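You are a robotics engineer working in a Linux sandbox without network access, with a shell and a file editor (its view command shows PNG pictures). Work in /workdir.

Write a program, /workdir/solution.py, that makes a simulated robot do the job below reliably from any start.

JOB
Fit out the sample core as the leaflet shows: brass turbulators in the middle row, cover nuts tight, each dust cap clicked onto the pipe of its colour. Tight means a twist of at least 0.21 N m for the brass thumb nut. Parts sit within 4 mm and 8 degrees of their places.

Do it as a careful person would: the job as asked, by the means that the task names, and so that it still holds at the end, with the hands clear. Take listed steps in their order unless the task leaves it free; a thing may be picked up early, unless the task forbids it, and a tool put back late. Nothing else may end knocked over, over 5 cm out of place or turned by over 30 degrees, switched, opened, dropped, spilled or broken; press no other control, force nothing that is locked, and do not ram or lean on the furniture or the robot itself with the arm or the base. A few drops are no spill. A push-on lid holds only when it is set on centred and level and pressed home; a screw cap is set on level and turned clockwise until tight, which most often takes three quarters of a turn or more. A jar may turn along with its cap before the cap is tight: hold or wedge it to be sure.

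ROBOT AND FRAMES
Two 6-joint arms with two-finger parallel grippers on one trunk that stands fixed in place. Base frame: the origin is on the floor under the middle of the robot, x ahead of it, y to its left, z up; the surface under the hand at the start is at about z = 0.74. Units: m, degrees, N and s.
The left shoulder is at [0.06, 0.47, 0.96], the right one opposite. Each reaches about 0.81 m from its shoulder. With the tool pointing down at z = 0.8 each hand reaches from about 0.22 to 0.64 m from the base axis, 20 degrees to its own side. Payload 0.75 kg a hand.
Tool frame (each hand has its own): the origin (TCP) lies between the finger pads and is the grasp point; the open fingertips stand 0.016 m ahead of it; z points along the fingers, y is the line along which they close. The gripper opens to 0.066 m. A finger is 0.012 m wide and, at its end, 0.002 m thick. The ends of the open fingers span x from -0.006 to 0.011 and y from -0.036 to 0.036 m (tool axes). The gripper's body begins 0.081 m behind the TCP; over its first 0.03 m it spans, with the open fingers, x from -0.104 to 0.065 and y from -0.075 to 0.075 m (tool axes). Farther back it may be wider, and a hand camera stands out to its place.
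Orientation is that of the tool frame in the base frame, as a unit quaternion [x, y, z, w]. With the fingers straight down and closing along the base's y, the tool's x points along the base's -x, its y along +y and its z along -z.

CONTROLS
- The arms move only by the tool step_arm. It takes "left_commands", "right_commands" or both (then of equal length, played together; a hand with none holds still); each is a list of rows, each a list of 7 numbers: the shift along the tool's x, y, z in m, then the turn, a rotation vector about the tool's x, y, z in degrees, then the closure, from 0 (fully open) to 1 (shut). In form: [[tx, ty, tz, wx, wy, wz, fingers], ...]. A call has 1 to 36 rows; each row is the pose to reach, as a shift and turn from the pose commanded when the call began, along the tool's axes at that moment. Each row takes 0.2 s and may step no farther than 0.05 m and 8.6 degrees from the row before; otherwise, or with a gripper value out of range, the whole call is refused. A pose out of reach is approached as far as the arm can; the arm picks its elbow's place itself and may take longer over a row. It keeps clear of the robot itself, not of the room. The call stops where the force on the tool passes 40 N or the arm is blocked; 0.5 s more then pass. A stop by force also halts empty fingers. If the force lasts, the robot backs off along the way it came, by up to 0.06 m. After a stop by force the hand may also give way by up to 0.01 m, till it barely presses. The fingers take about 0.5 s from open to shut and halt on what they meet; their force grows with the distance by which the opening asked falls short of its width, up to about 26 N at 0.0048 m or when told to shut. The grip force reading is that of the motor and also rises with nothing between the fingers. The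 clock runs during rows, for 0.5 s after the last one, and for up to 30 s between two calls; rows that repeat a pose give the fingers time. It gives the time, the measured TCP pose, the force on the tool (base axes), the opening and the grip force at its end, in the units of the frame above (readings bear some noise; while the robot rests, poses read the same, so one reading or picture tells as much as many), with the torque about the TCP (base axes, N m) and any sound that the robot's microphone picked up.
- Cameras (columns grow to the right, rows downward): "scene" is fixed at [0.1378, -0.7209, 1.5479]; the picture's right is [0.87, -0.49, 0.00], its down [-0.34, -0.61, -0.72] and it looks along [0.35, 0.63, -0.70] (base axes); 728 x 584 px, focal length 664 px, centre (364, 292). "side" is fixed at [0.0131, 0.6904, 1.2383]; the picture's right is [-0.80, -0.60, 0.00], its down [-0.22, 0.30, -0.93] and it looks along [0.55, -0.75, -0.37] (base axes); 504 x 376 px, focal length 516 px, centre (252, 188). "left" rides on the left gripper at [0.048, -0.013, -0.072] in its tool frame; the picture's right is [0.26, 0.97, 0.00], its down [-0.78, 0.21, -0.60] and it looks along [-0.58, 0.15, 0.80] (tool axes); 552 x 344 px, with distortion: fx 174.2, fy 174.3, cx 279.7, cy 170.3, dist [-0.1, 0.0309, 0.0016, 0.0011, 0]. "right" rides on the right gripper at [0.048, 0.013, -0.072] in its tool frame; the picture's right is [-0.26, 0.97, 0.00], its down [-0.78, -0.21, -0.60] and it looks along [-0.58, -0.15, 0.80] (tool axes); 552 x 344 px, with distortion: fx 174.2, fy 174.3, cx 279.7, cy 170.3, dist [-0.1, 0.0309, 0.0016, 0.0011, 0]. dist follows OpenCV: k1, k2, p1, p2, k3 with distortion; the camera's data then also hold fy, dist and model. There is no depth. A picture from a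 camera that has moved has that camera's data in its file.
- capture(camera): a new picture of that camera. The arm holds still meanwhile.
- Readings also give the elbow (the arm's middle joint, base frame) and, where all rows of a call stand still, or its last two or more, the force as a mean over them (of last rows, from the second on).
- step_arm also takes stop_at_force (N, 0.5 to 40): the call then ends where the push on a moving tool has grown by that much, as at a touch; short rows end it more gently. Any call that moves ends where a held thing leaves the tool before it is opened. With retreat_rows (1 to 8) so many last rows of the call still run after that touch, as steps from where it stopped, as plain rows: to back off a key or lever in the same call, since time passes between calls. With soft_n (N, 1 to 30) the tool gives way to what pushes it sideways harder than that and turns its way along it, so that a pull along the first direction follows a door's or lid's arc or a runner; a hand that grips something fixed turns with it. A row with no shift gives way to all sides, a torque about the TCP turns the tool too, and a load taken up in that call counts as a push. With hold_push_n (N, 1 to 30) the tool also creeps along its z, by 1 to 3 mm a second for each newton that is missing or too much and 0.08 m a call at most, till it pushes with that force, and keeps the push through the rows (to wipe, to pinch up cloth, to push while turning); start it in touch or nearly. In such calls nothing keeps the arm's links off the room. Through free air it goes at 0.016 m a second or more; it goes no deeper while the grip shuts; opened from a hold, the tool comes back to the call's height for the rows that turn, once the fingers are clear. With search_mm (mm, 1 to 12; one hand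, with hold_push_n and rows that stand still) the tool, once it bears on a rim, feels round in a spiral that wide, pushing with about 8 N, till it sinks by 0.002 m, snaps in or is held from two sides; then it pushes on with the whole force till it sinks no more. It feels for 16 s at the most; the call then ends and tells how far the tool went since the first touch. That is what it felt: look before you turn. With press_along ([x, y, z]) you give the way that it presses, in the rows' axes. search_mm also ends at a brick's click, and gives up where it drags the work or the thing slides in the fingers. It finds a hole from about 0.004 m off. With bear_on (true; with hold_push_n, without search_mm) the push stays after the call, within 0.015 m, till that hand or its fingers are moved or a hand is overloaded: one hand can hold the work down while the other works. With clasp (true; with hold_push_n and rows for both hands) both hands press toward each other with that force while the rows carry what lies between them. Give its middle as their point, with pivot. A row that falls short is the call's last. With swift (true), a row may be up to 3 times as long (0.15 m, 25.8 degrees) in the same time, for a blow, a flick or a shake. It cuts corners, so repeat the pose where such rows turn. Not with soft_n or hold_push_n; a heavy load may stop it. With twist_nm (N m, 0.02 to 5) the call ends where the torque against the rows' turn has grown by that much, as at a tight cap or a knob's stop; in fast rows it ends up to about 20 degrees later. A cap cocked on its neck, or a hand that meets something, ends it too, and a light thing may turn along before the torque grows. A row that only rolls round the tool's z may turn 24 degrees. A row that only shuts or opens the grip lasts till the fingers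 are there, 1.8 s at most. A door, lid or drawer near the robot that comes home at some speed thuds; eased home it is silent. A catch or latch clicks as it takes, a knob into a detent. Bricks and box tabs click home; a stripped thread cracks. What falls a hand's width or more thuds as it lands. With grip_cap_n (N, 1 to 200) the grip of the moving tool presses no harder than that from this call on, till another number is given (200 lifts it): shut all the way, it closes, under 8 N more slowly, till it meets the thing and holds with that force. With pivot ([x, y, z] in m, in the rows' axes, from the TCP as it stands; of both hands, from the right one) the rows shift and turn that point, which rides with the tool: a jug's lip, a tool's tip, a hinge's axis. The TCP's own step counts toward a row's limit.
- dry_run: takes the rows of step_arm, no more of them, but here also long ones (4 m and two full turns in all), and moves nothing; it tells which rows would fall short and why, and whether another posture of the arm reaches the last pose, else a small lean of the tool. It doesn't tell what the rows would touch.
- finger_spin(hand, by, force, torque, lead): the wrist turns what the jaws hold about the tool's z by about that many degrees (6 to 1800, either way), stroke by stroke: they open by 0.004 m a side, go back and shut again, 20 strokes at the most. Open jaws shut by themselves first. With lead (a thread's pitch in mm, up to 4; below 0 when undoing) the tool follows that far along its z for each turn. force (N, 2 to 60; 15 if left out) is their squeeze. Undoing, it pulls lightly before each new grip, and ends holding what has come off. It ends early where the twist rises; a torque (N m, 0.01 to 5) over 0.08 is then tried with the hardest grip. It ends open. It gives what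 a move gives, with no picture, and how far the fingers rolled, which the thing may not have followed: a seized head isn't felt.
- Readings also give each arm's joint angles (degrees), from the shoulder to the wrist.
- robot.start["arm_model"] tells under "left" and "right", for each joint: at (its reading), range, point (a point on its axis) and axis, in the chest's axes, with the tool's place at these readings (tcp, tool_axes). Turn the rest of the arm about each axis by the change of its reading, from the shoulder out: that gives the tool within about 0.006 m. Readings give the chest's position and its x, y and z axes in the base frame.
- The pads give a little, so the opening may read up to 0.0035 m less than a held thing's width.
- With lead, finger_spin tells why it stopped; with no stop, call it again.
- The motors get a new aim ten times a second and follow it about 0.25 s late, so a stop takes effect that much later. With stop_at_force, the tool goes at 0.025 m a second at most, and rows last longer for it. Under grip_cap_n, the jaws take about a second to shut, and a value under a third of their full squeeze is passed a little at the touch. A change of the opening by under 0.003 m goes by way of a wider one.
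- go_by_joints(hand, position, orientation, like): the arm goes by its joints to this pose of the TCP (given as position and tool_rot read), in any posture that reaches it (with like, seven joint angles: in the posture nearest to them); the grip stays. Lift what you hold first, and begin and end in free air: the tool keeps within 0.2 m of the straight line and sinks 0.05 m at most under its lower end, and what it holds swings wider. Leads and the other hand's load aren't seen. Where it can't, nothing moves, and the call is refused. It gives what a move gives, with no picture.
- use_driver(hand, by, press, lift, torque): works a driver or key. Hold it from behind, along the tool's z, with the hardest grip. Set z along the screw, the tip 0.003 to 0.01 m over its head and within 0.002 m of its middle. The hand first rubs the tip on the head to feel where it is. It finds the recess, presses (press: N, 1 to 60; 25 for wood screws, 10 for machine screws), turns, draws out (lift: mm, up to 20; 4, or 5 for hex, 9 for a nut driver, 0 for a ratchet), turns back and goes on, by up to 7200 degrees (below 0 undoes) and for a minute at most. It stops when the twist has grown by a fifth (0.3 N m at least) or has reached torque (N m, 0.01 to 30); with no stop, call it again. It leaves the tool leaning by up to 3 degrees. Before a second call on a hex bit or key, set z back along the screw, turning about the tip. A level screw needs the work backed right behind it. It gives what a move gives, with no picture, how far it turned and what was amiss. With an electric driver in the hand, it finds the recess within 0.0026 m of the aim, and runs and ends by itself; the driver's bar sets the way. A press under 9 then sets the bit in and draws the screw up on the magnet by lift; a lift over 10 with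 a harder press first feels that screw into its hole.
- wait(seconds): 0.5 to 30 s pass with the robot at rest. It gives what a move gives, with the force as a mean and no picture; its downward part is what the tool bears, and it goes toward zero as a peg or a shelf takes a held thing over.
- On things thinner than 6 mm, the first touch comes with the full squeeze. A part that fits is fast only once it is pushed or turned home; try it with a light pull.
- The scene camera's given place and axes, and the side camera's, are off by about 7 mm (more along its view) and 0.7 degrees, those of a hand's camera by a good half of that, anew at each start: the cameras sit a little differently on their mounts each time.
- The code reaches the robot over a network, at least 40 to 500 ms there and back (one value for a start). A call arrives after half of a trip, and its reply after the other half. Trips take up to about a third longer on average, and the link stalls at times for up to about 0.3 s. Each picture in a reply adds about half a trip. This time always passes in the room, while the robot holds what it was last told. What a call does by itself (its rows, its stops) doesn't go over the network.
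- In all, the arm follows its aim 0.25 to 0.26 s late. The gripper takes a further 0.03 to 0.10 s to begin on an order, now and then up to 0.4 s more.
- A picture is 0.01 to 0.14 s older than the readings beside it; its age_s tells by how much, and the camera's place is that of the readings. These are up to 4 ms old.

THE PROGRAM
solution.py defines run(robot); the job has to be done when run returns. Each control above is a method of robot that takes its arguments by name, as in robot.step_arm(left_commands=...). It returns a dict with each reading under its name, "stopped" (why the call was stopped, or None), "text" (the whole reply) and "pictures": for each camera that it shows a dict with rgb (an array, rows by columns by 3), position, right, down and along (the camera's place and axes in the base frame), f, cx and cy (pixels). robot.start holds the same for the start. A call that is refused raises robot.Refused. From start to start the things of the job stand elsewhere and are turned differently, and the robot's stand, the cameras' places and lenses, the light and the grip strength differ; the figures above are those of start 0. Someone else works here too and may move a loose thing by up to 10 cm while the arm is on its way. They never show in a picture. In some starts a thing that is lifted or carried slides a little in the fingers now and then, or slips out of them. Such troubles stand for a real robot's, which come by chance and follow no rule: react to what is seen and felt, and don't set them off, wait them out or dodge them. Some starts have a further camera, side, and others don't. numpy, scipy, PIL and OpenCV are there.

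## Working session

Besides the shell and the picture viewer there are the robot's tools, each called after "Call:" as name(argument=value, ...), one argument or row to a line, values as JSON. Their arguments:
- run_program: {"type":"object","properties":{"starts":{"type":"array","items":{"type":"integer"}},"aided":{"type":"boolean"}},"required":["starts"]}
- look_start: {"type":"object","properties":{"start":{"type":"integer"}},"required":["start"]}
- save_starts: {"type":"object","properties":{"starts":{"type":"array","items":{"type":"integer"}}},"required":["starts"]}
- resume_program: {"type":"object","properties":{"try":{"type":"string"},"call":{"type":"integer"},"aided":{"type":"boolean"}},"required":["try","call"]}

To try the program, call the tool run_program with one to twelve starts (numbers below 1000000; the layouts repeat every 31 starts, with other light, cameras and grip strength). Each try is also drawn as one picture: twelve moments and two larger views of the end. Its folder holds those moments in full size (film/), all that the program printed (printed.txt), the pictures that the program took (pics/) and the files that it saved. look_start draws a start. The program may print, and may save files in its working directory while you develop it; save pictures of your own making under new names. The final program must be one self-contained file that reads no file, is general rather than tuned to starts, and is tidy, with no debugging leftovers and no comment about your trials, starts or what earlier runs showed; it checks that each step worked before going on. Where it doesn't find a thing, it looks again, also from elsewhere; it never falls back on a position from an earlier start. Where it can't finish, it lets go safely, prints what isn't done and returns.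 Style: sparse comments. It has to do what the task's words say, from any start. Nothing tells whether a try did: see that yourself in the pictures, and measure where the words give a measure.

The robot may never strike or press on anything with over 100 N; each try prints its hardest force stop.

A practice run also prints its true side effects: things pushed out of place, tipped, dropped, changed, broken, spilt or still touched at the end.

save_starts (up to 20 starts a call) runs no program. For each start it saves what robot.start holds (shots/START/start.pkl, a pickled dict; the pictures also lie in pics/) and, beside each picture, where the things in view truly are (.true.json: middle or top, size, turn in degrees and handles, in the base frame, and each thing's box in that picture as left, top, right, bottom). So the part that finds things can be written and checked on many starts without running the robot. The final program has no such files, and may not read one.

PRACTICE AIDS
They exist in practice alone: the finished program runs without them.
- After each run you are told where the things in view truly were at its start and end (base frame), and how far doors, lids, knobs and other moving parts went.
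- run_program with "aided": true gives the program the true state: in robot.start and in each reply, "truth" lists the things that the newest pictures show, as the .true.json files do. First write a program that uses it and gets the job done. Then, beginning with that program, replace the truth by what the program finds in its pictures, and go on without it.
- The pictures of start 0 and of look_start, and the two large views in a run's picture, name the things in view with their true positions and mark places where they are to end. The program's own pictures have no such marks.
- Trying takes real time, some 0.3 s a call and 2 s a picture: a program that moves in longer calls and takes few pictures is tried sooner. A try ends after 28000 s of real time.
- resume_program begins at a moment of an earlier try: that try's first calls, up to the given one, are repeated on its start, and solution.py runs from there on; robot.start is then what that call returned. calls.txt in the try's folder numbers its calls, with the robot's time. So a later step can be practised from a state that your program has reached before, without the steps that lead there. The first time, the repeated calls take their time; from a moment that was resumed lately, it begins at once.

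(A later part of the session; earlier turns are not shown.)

View /workdir/v/m0.png

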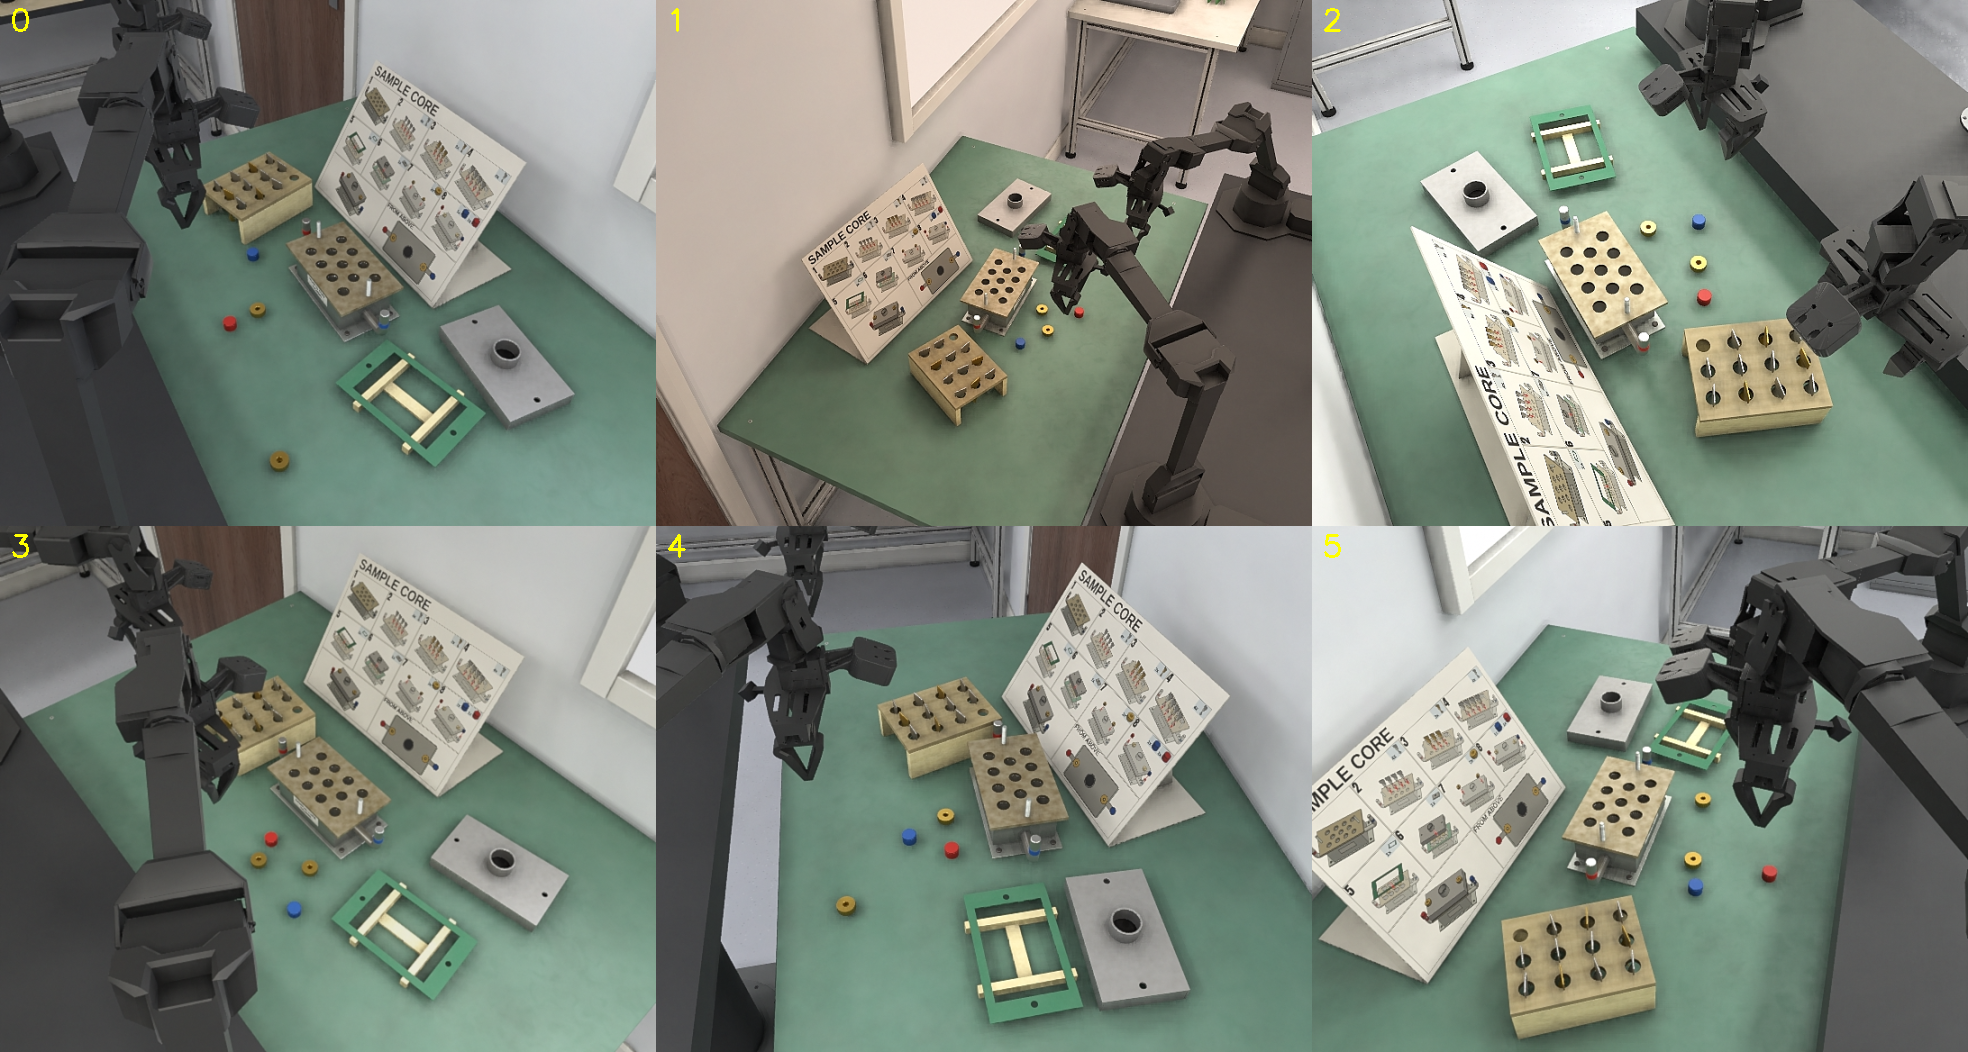

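View /workdir/v/m6.png

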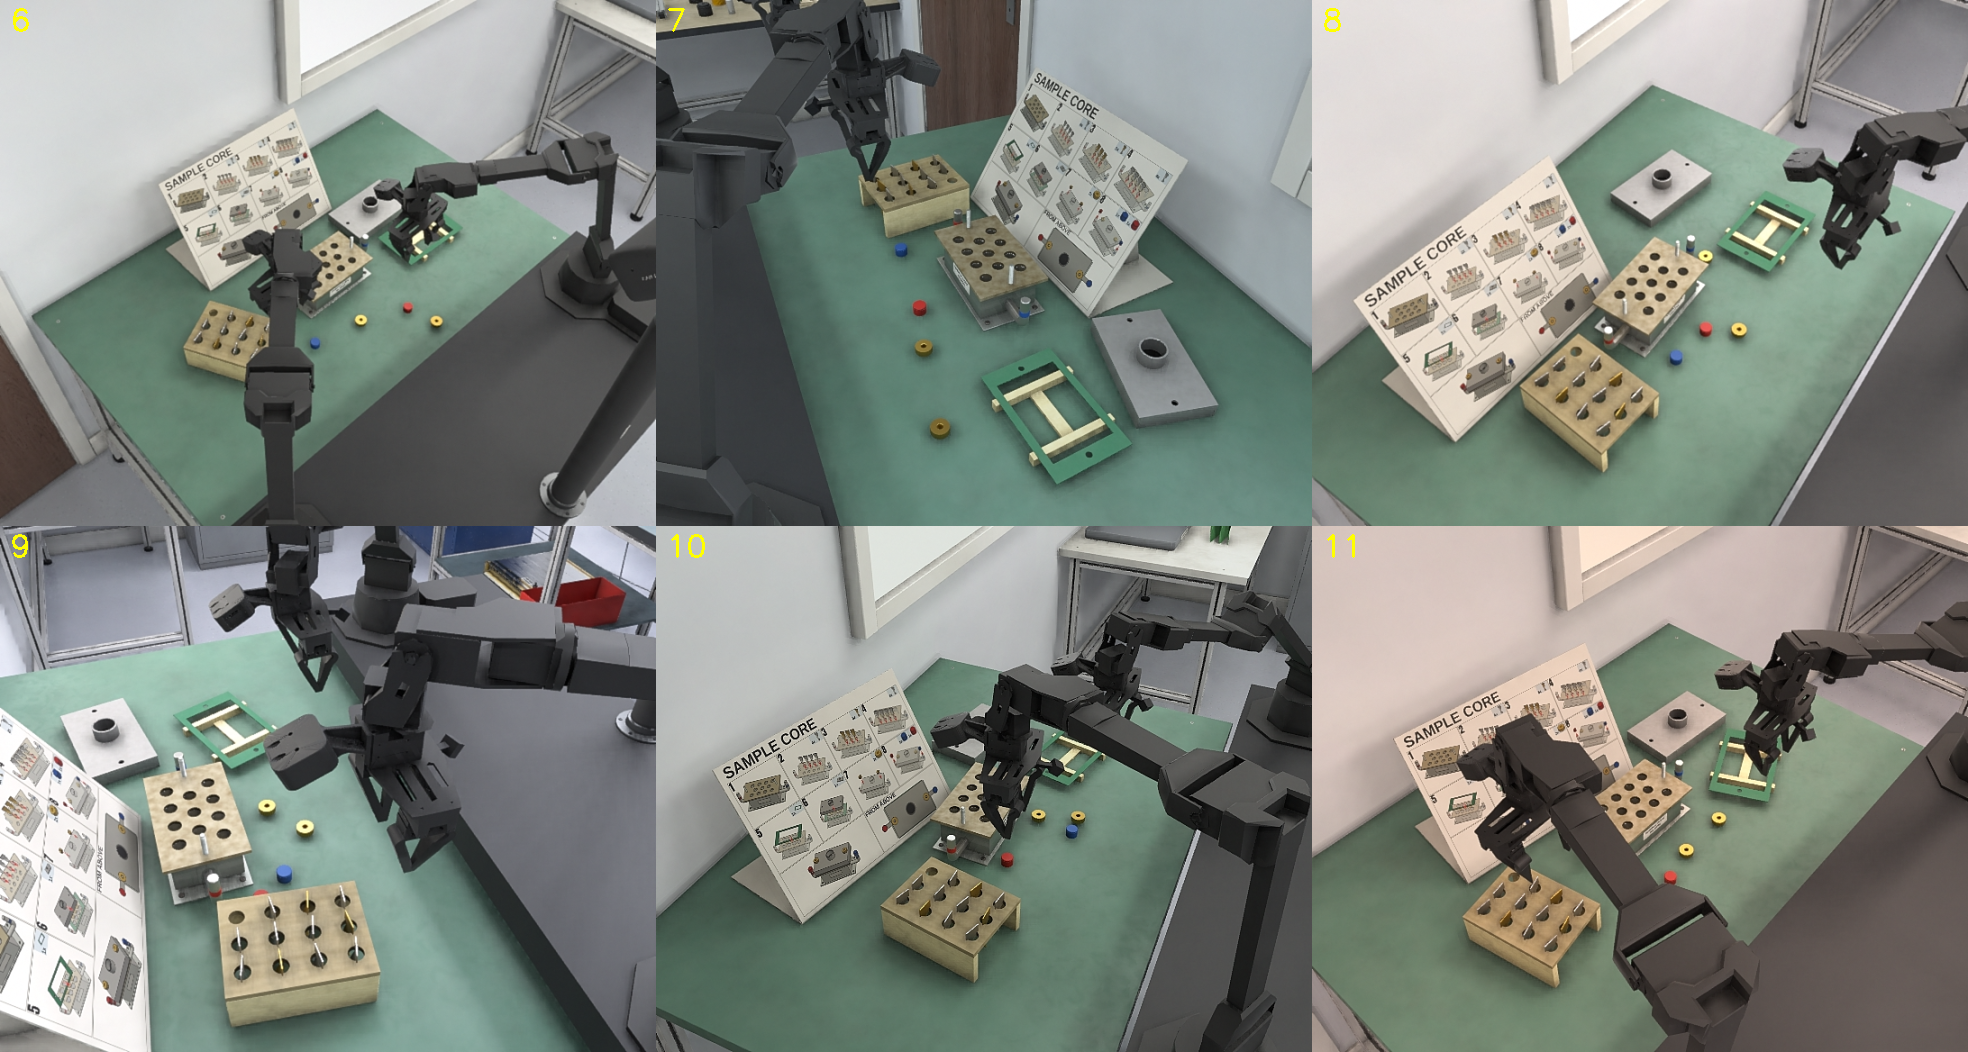

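```bash
cd /workdir; python3 -c "
import cv2,numpy as np
def crop(s,c,x0,y0,x1,y1,k):
    im=cv2.imread(f'shots/{s}/pics/000_{c}.png')
    return cv2.resize(im[y0:y1,x0:x1],None,fx=k,fy=k,interpolation=cv2.INTER_CUBIC)
cv2.imwrite('v/a.png',crop(9,'scene',30,170,450,580,3.2))
cv2.imwrite('v/b.png',crop(4,'scene',230,30,660,570,2.8))
ims=[]
for s in range(0,12):
    im=cv2.imread(f'shots/{s}/pics/000_side.png'); cv2.putText(im,str(s),(10,30),0,1,(0,255,255),2); ims.append(im)
cv2.imwrite('v/c.png',np.vstack([np.hstack(ims[i:i+4]) for i in (0,4,8)]))
"
```

```text
(no output)
```

View /workdir/v/a.png

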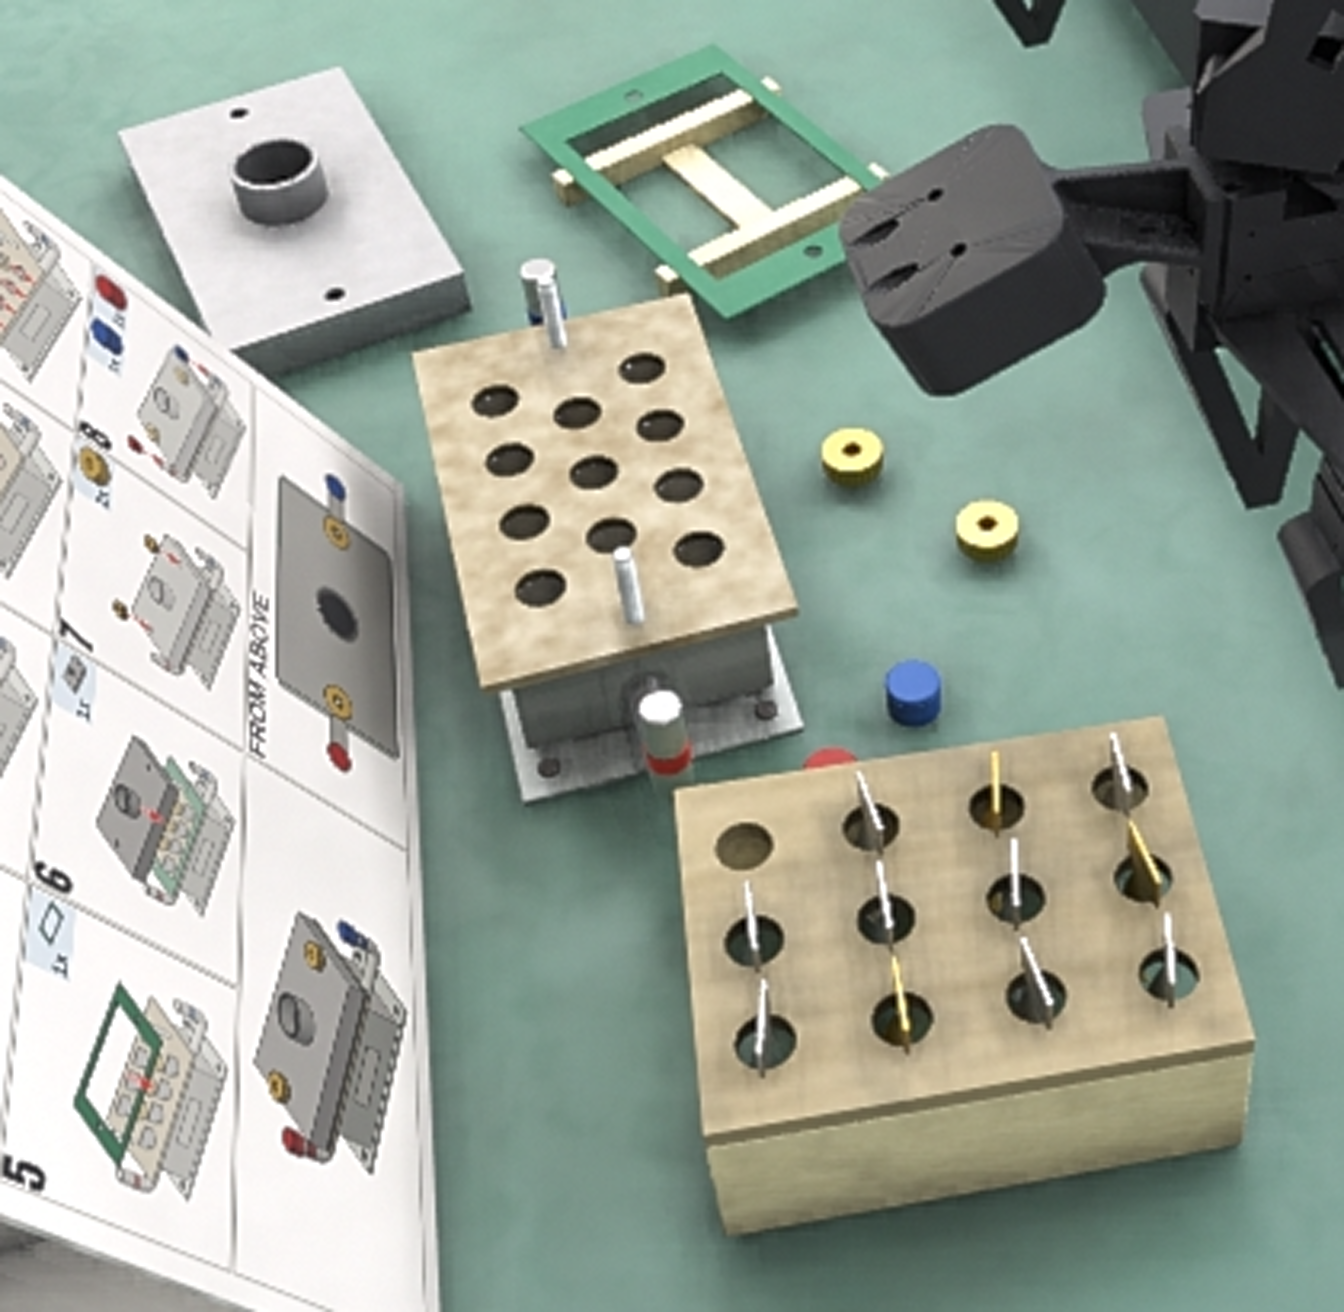

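View /workdir/v/b.png

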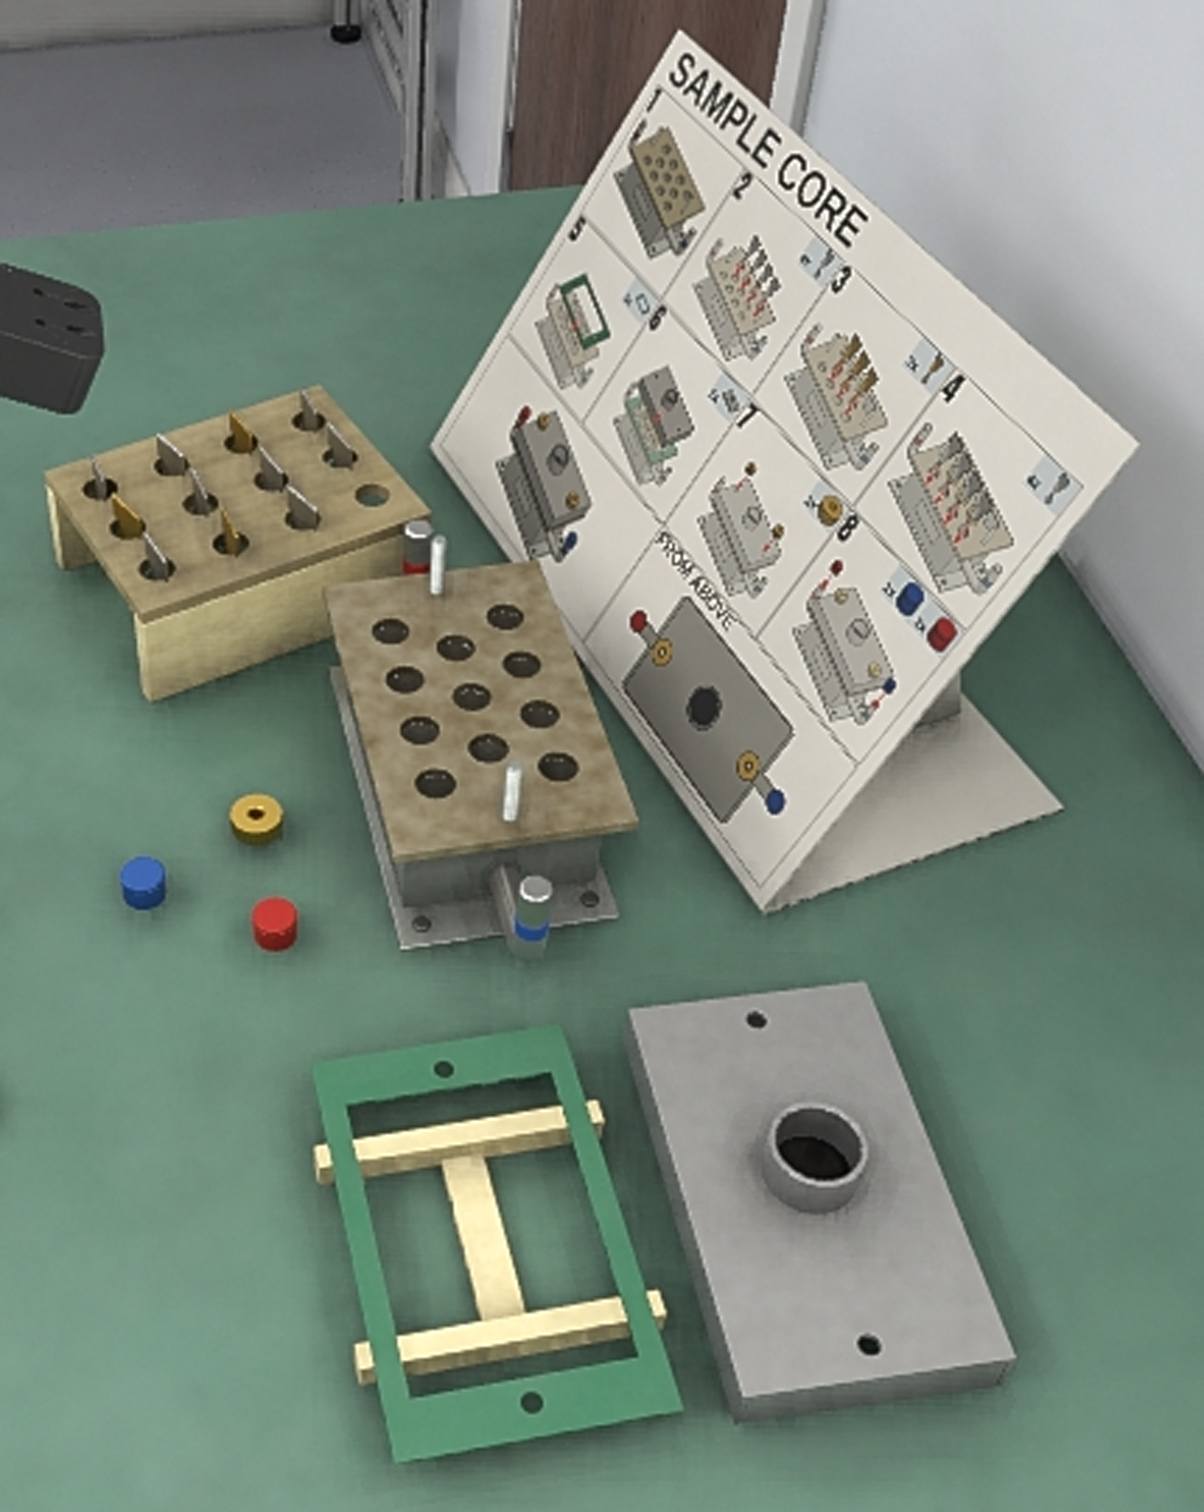

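View /workdir/v/c.png

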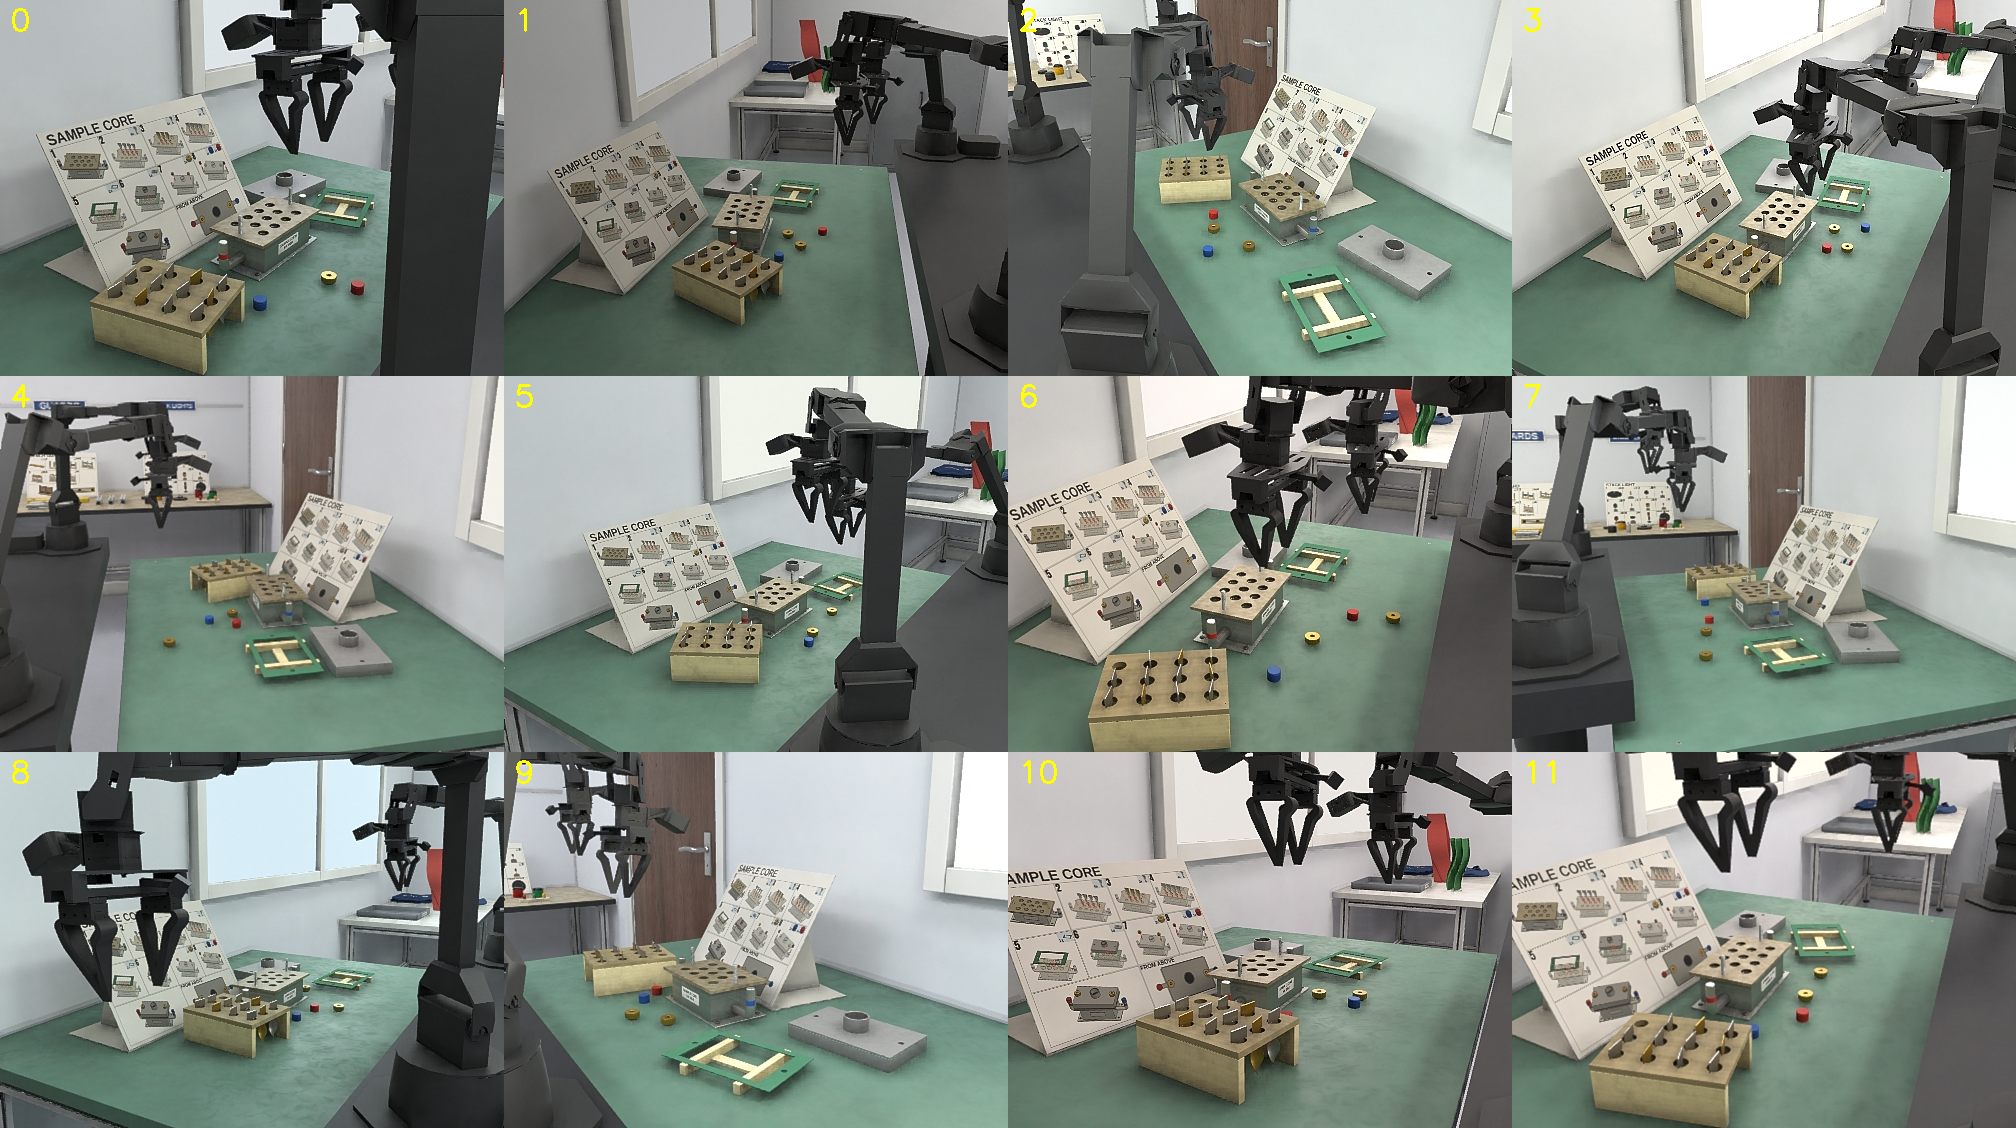

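```bash
cd /workdir; cat > solution.py <<'EOF'
import numpy as np, pickle, time, os, sys
from scipy.spatial.transform import Rotation as Ro
LOG=[]
def Rd(yaw,pitch=0,roll=0):
    return Ro.from_euler('xyz',[roll,pitch,yaw],degrees=True).as_matrix()@np.diag([-1.,1,-1])
class Arm:
    def __init__(s,robot,h):
        s.r=robot;s.h=h;s.upd(robot.start);s.cp=s.p.copy();s.cR=s.R.copy();s.g=0.
    def upd(s,r):
        s.last=r;s.p=np.array(r[s.h+'_position']);s.R=Ro.from_quat(r[s.h+'_tool_rot']).as_matrix()
    def go(s,p,R,g=None,v=0.03,hold=0,**k):
        g=s.g if g is None else g
        d=s.cR.T@(np.array(p)-s.cp);w=Ro.from_matrix(s.cR.T@R).as_rotvec(degrees=True)
        n=int(max(1,np.ceil(np.linalg.norm(d)/v),np.ceil(np.linalg.norm(w)/7)))
        rows=[list(d*i/n)+list(w*i/n)+[g] for i in range(1,n+1)]
        rows+=[rows[-1]]*hold
        t=time.time()
        r=s.r.step_arm(**{s.h+'_commands':[[float(x) for x in q] for q in rows]},**k)
        s.cp=np.array(p,float);s.cR=R;s.g=g;s.upd(r)
        print(s.h,'cmd',s.cp.round(4),'err mm',((s.p-s.cp)*1e3).round(1),'rot',Ro.from_matrix(s.R@R.T).as_rotvec(degrees=True).round(2),'F',r[s.h+'_force'],r['stopped'],r[s.h+'_joint angles'],'t',r['time_s'],'wall %.2f'%(time.time()-t),list(r.get('pictures',{})))
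        LOG.append(('move',s.h,s.cp,s.cR,{a:b for a,b in r.items() if a!='pictures'}))
        return r
    def pic(s,c=None):
        t=time.time()
        r=s.r.capture(camera=c or s.h);LOG.append(('pic',c or s.h,r));print('pic',c or s.h,'wall %.2f'%(time.time()-t));return r
def run(robot):
    print([a for a in dir(robot) if not a.startswith('_')])
    L=Arm(robot,'left');Rr=Arm(robot,'right')
    r=Rr.go([0.30,-0.35,1.05],Rd(0));print(r['text']);print({k:v for k,v in r.items() if k not in('text','pictures')})
    r=L.go([0.45,0.23,0.95],Rd(0))
    r=L.pic();print(r['text']);print(list(r))
    L.go([0.50,0.23,0.90],Rd(0));L.pic()
    L.go([0.50,0.23,0.87],Rd(13));L.pic()
    L.go([0.50,0.23,0.87],Rd(-77));L.pic()
    L.go([0.50,0.23,0.87],Rd(-77),g=0.8);L.pic()
    L.go([0.50,0.23,0.87],Rd(-77),g=1);L.pic()
    L.pic('scene');L.pic('side')
    L.go([0.50,0.1,0.92],Rd(-90),g=0);L.pic()
    L.go([0.52,0.0,0.88],Rd(-90));L.pic()
    L.go([0.52,0.0,0.88],Rd(0));L.pic()
    L.pic('scene');L.pic('side')
    L.go([0.55,0.0,0.95],Rd(0,-30));L.pic()
    L.go([0.58,0.06,0.97],Rd(0,-30));L.pic()
    L.go([0.58,-0.06,0.97],Rd(0,-30));L.pic()
    L.go([0.52,0.0,0.90],Rd(0))
    print('small steps')
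    p=np.array([0.52,0,0.90])
    for ax in range(3):
        for sg in (1,-1):
            for i in range(8):
                p[ax]+=sg*0.0015;L.go(p.copy(),Rd(0))
    L.go([0.35,0.35,1.05],Rd(0))
    for p,y in (([0.45,-0.33,0.95],0),([0.50,-0.33,0.84],0),([0.50,-0.33,0.84],90),([0.62,-0.35,0.9],0),([0.675,-0.35,0.84],0),([0.5,-0.15,0.9],0),([0.53,-0.12,0.86],60),([0.38,-0.04,0.82],0)):
        Rr.go(p,Rd(y));Rr.pic()
    pickle.dump(LOG,open('log.pkl','wb'))
EOF
```

```text
(no output)
```

Call:
run_program(
  starts=[0],
  aided=true,
)

```text
start 0: the program ran to its end; ended at 96 s after 95 calls; force stops 0; side effects: none; picture: runs/003_start0/film.png
truly, at the start (base frame, m): steel turbulator middle [0.429, 0.25, 0.786], turned -86.0 degrees; steel turbulator middle [0.447, 0.172, 0.786], turned -77.0 degrees; steel turbulator middle [0.473, 0.261, 0.786], turned -68.0 degrees; steel turbulator middle [0.483, 0.222, 0.786], turned -86.0 degrees; steel turbulator middle [0.527, 0.232, 0.786], turned -77.0 degrees; steel turbulator middle [0.537, 0.194, 0.786], turned -68.0 degrees; steel turbulator middle [0.563, 0.282, 0.786], turned -86.0 degrees; steel turbulator middle [0.572, 0.243, 0.786], turned -77.0 degrees; brass turbulator middle [0.438, 0.211, 0.786], turned -68.0 degrees; brass turbulator middle [0.492, 0.183, 0.786], turned -86.0 degrees; brass turbulator middle [0.518, 0.271, 0.786], turned -77.0 degrees; header gasket middle [0.502, -0.328, 0.757], turned -75.0 degrees; header cover middle [0.675, -0.349, 0.765], turned -96.0 degrees; brass thumb nut middle [0.377, -0.04, 0.747], turned -120.0 degrees; brass thumb nut middle [0.282, -0.318, 0.747], turned -72.0 degrees; red dust cap middle [0.322, -0.043, 0.748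], turned -20.0 degrees
truly, at the end (base frame, m): steel turbulator middle [0.429, 0.25, 0.786], turned -86.0 degrees; steel turbulator middle [0.447, 0.172, 0.786], turned -77.0 degrees; steel turbulator middle [0.473, 0.261, 0.786], turned -68.0 degrees; steel turbulator middle [0.483, 0.222, 0.786], turned -86.0 degrees; steel turbulator middle [0.527, 0.232, 0.786], turned -77.0 degrees; steel turbulator middle [0.537, 0.194, 0.786], turned -68.0 degrees; steel turbulator middle [0.563, 0.282, 0.786], turned -86.0 degrees; steel turbulator middle [0.572, 0.243, 0.786], turned -77.0 degrees; brass turbulator middle [0.438, 0.211, 0.786], turned -68.0 degrees; brass turbulator middle [0.492, 0.183, 0.786], turned -86.0 degrees; brass turbulator middle [0.518, 0.271, 0.786], turned -77.0 degrees; header gasket middle [0.502, -0.328, 0.757], turned -75.0 degrees; header cover middle [0.675, -0.349, 0.765], turned -96.0 degrees; brass thumb nut middle [0.377, -0.04, 0.747], turned -120.0 degrees; brass thumb nut middle [0.282, -0.318, 0.747], turned -72.0 degrees; red dust cap middle [0.322, -0.043, 0.748], turned -20.0 degrees
0.4, 92.7, 36.9] t 66.7 wall 0.78 []
left cmd [0.52  0.    0.906] err mm [-18.3 133.   36.3] rot [-0.46  0.11 -0.34] F [3.3, -1.6, 2.5] None [37.2, 45.3, 0.0, 42.2, 0.4, 92.3, 36.9] t 67.6 wall 0.82 []
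left cmd [0.52   0.     0.9045] err mm [-18.3 133.   37.5] rot [-0.46  0.   -0.34] F [-4.6, 3.9, -0.6] None [37.2, 45.3, 0.0, 42.2, 0.4, 92.3, 36.9] t 68.5 wall 0.72 []
left cmd [0.52  0.    0.903] err mm [-17.9 133.1  36.6] rot [-0.46  0.   -0.34] F [1.7, -1.0, 1.6] None [37.2, 45.3, 0.0, 42.6, 0.4, 91.9, 36.9] t 69.4 wall 0.69 []
left cmd [0.52   0.     0.9015] err mm [-18.  133.1  36.2] rot [-0.46  0.11 -0.34] F [0.0, 0.0, 1.2] None [37.2, 45.3, 0.0, 42.9, 0.4, 91.6, 36.9] t 70.3 wall 1.43 []
left cmd [0.52 0.   0.9 ] err mm [-18.5 133.1  34.9] rot [-0.46  0.23 -0.34] F [4.6, -3.1, 2.4] None [37.2, 45.4, 0.0, 43.4, 0.4, 91.2, 36.9] t 71.2 wall 0.81 []
left cmd [0.35 0.35 1.05] err mm [-15.8 131.3  27.6] rot [-0.8   0.57  0.  ] F [4.7, -0.1, 2.0] None [-2.9, -15.5, 0.0, 103.2, 0.7, 93.0, -2.9] t 74.7 wall 3.27 []
right cmd [ 0.45 -0.33  0.95] err mm [-4.6  1.3  1.7] rot [0.34 0.57 0.  ] F [-6.9, -1.2, -0.8] None [19.9, 12.9, 0.0, 94.1, 0.6, 73.5, 19.7] t 76.8 wall 2.34 []
pic right wall 1.14
right cmd [ 0.5  -0.33  0.84] err mm [-5.1  2.7  0.6] rot [0.34 0.69 0.  ] F [-6.8, -1.9, 0.6] None [17.9, 29.7, 0.0, 90.5, 0.7, 60.4, 17.5] t 78.7 wall 1.67 []
pic right wall 1.04
right cmd [ 0.5  -0.33  0.84] err mm [-1.8  3.8  0.4] rot [0.89 0.24 0.  ] F [-3.0, 0.0, 1.2] None [17.8, 29.9, 0.0, 90.1, 1.0, 60.0, -72.7] t 82.2 wall 2.41 []
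pic right wall 1.62
right cmd [ 0.62 -0.35  0.9 ] err mm [-2.8  3.2  0. ] rot [0.92 0.46 0.46] F [-13.2, -2.9, -1.9] None [12.1, 51.3, 0.0, 38.9, 0.9, 90.0, 11.6] t 85.7 wall 3.21 []
pic right wall 1.03
right cmd [ 0.675 -0.35   0.84 ] err mm [-34.6   4.1  34.9] rot [1.03 0.46 0.11] F [-7.6, -0.5, 1.0] None [11.7, 65.4, 0.0, 16.2, 1.0, 98.7, 11.7] t 87.1 wall 1.15 []
pic right wall 0.98
right cmd [ 0.5  -0.15  0.9 ] err mm [-29.8  -0.2  21.3] rot [0.   1.26 0.  ] F [7.8, 6.8, 0.2] None [37.7, 36.7, 0.0, 61.7, 0.8, 82.6, 37.5] t 90.2 wall 2.88 []
pic right wall 0.97
right cmd [ 0.53 -0.12  0.86] err mm [-33.   -1.2  37.2] rot [ 0.45  0.13 -0.25] F [-9.9, -7.7, -1.3] None [38.4, 46.9, 0.0, 47.8, 0.4, 85.2, -21.4] t 92.9 wall 2.25 []
pic right wall 1.42
right cmd [ 0.38 -0.04  0.82] err mm [-32.6  -1.9  22.9] rot [-1.03  0.92  0.11] F [6.3, 7.9, -0.5] None [56.1, 40.4, 0.0, 70.5, 0.2, 70.4, 55.8] t 95.6 wall 2.29 []
pic right wall 1.45
```

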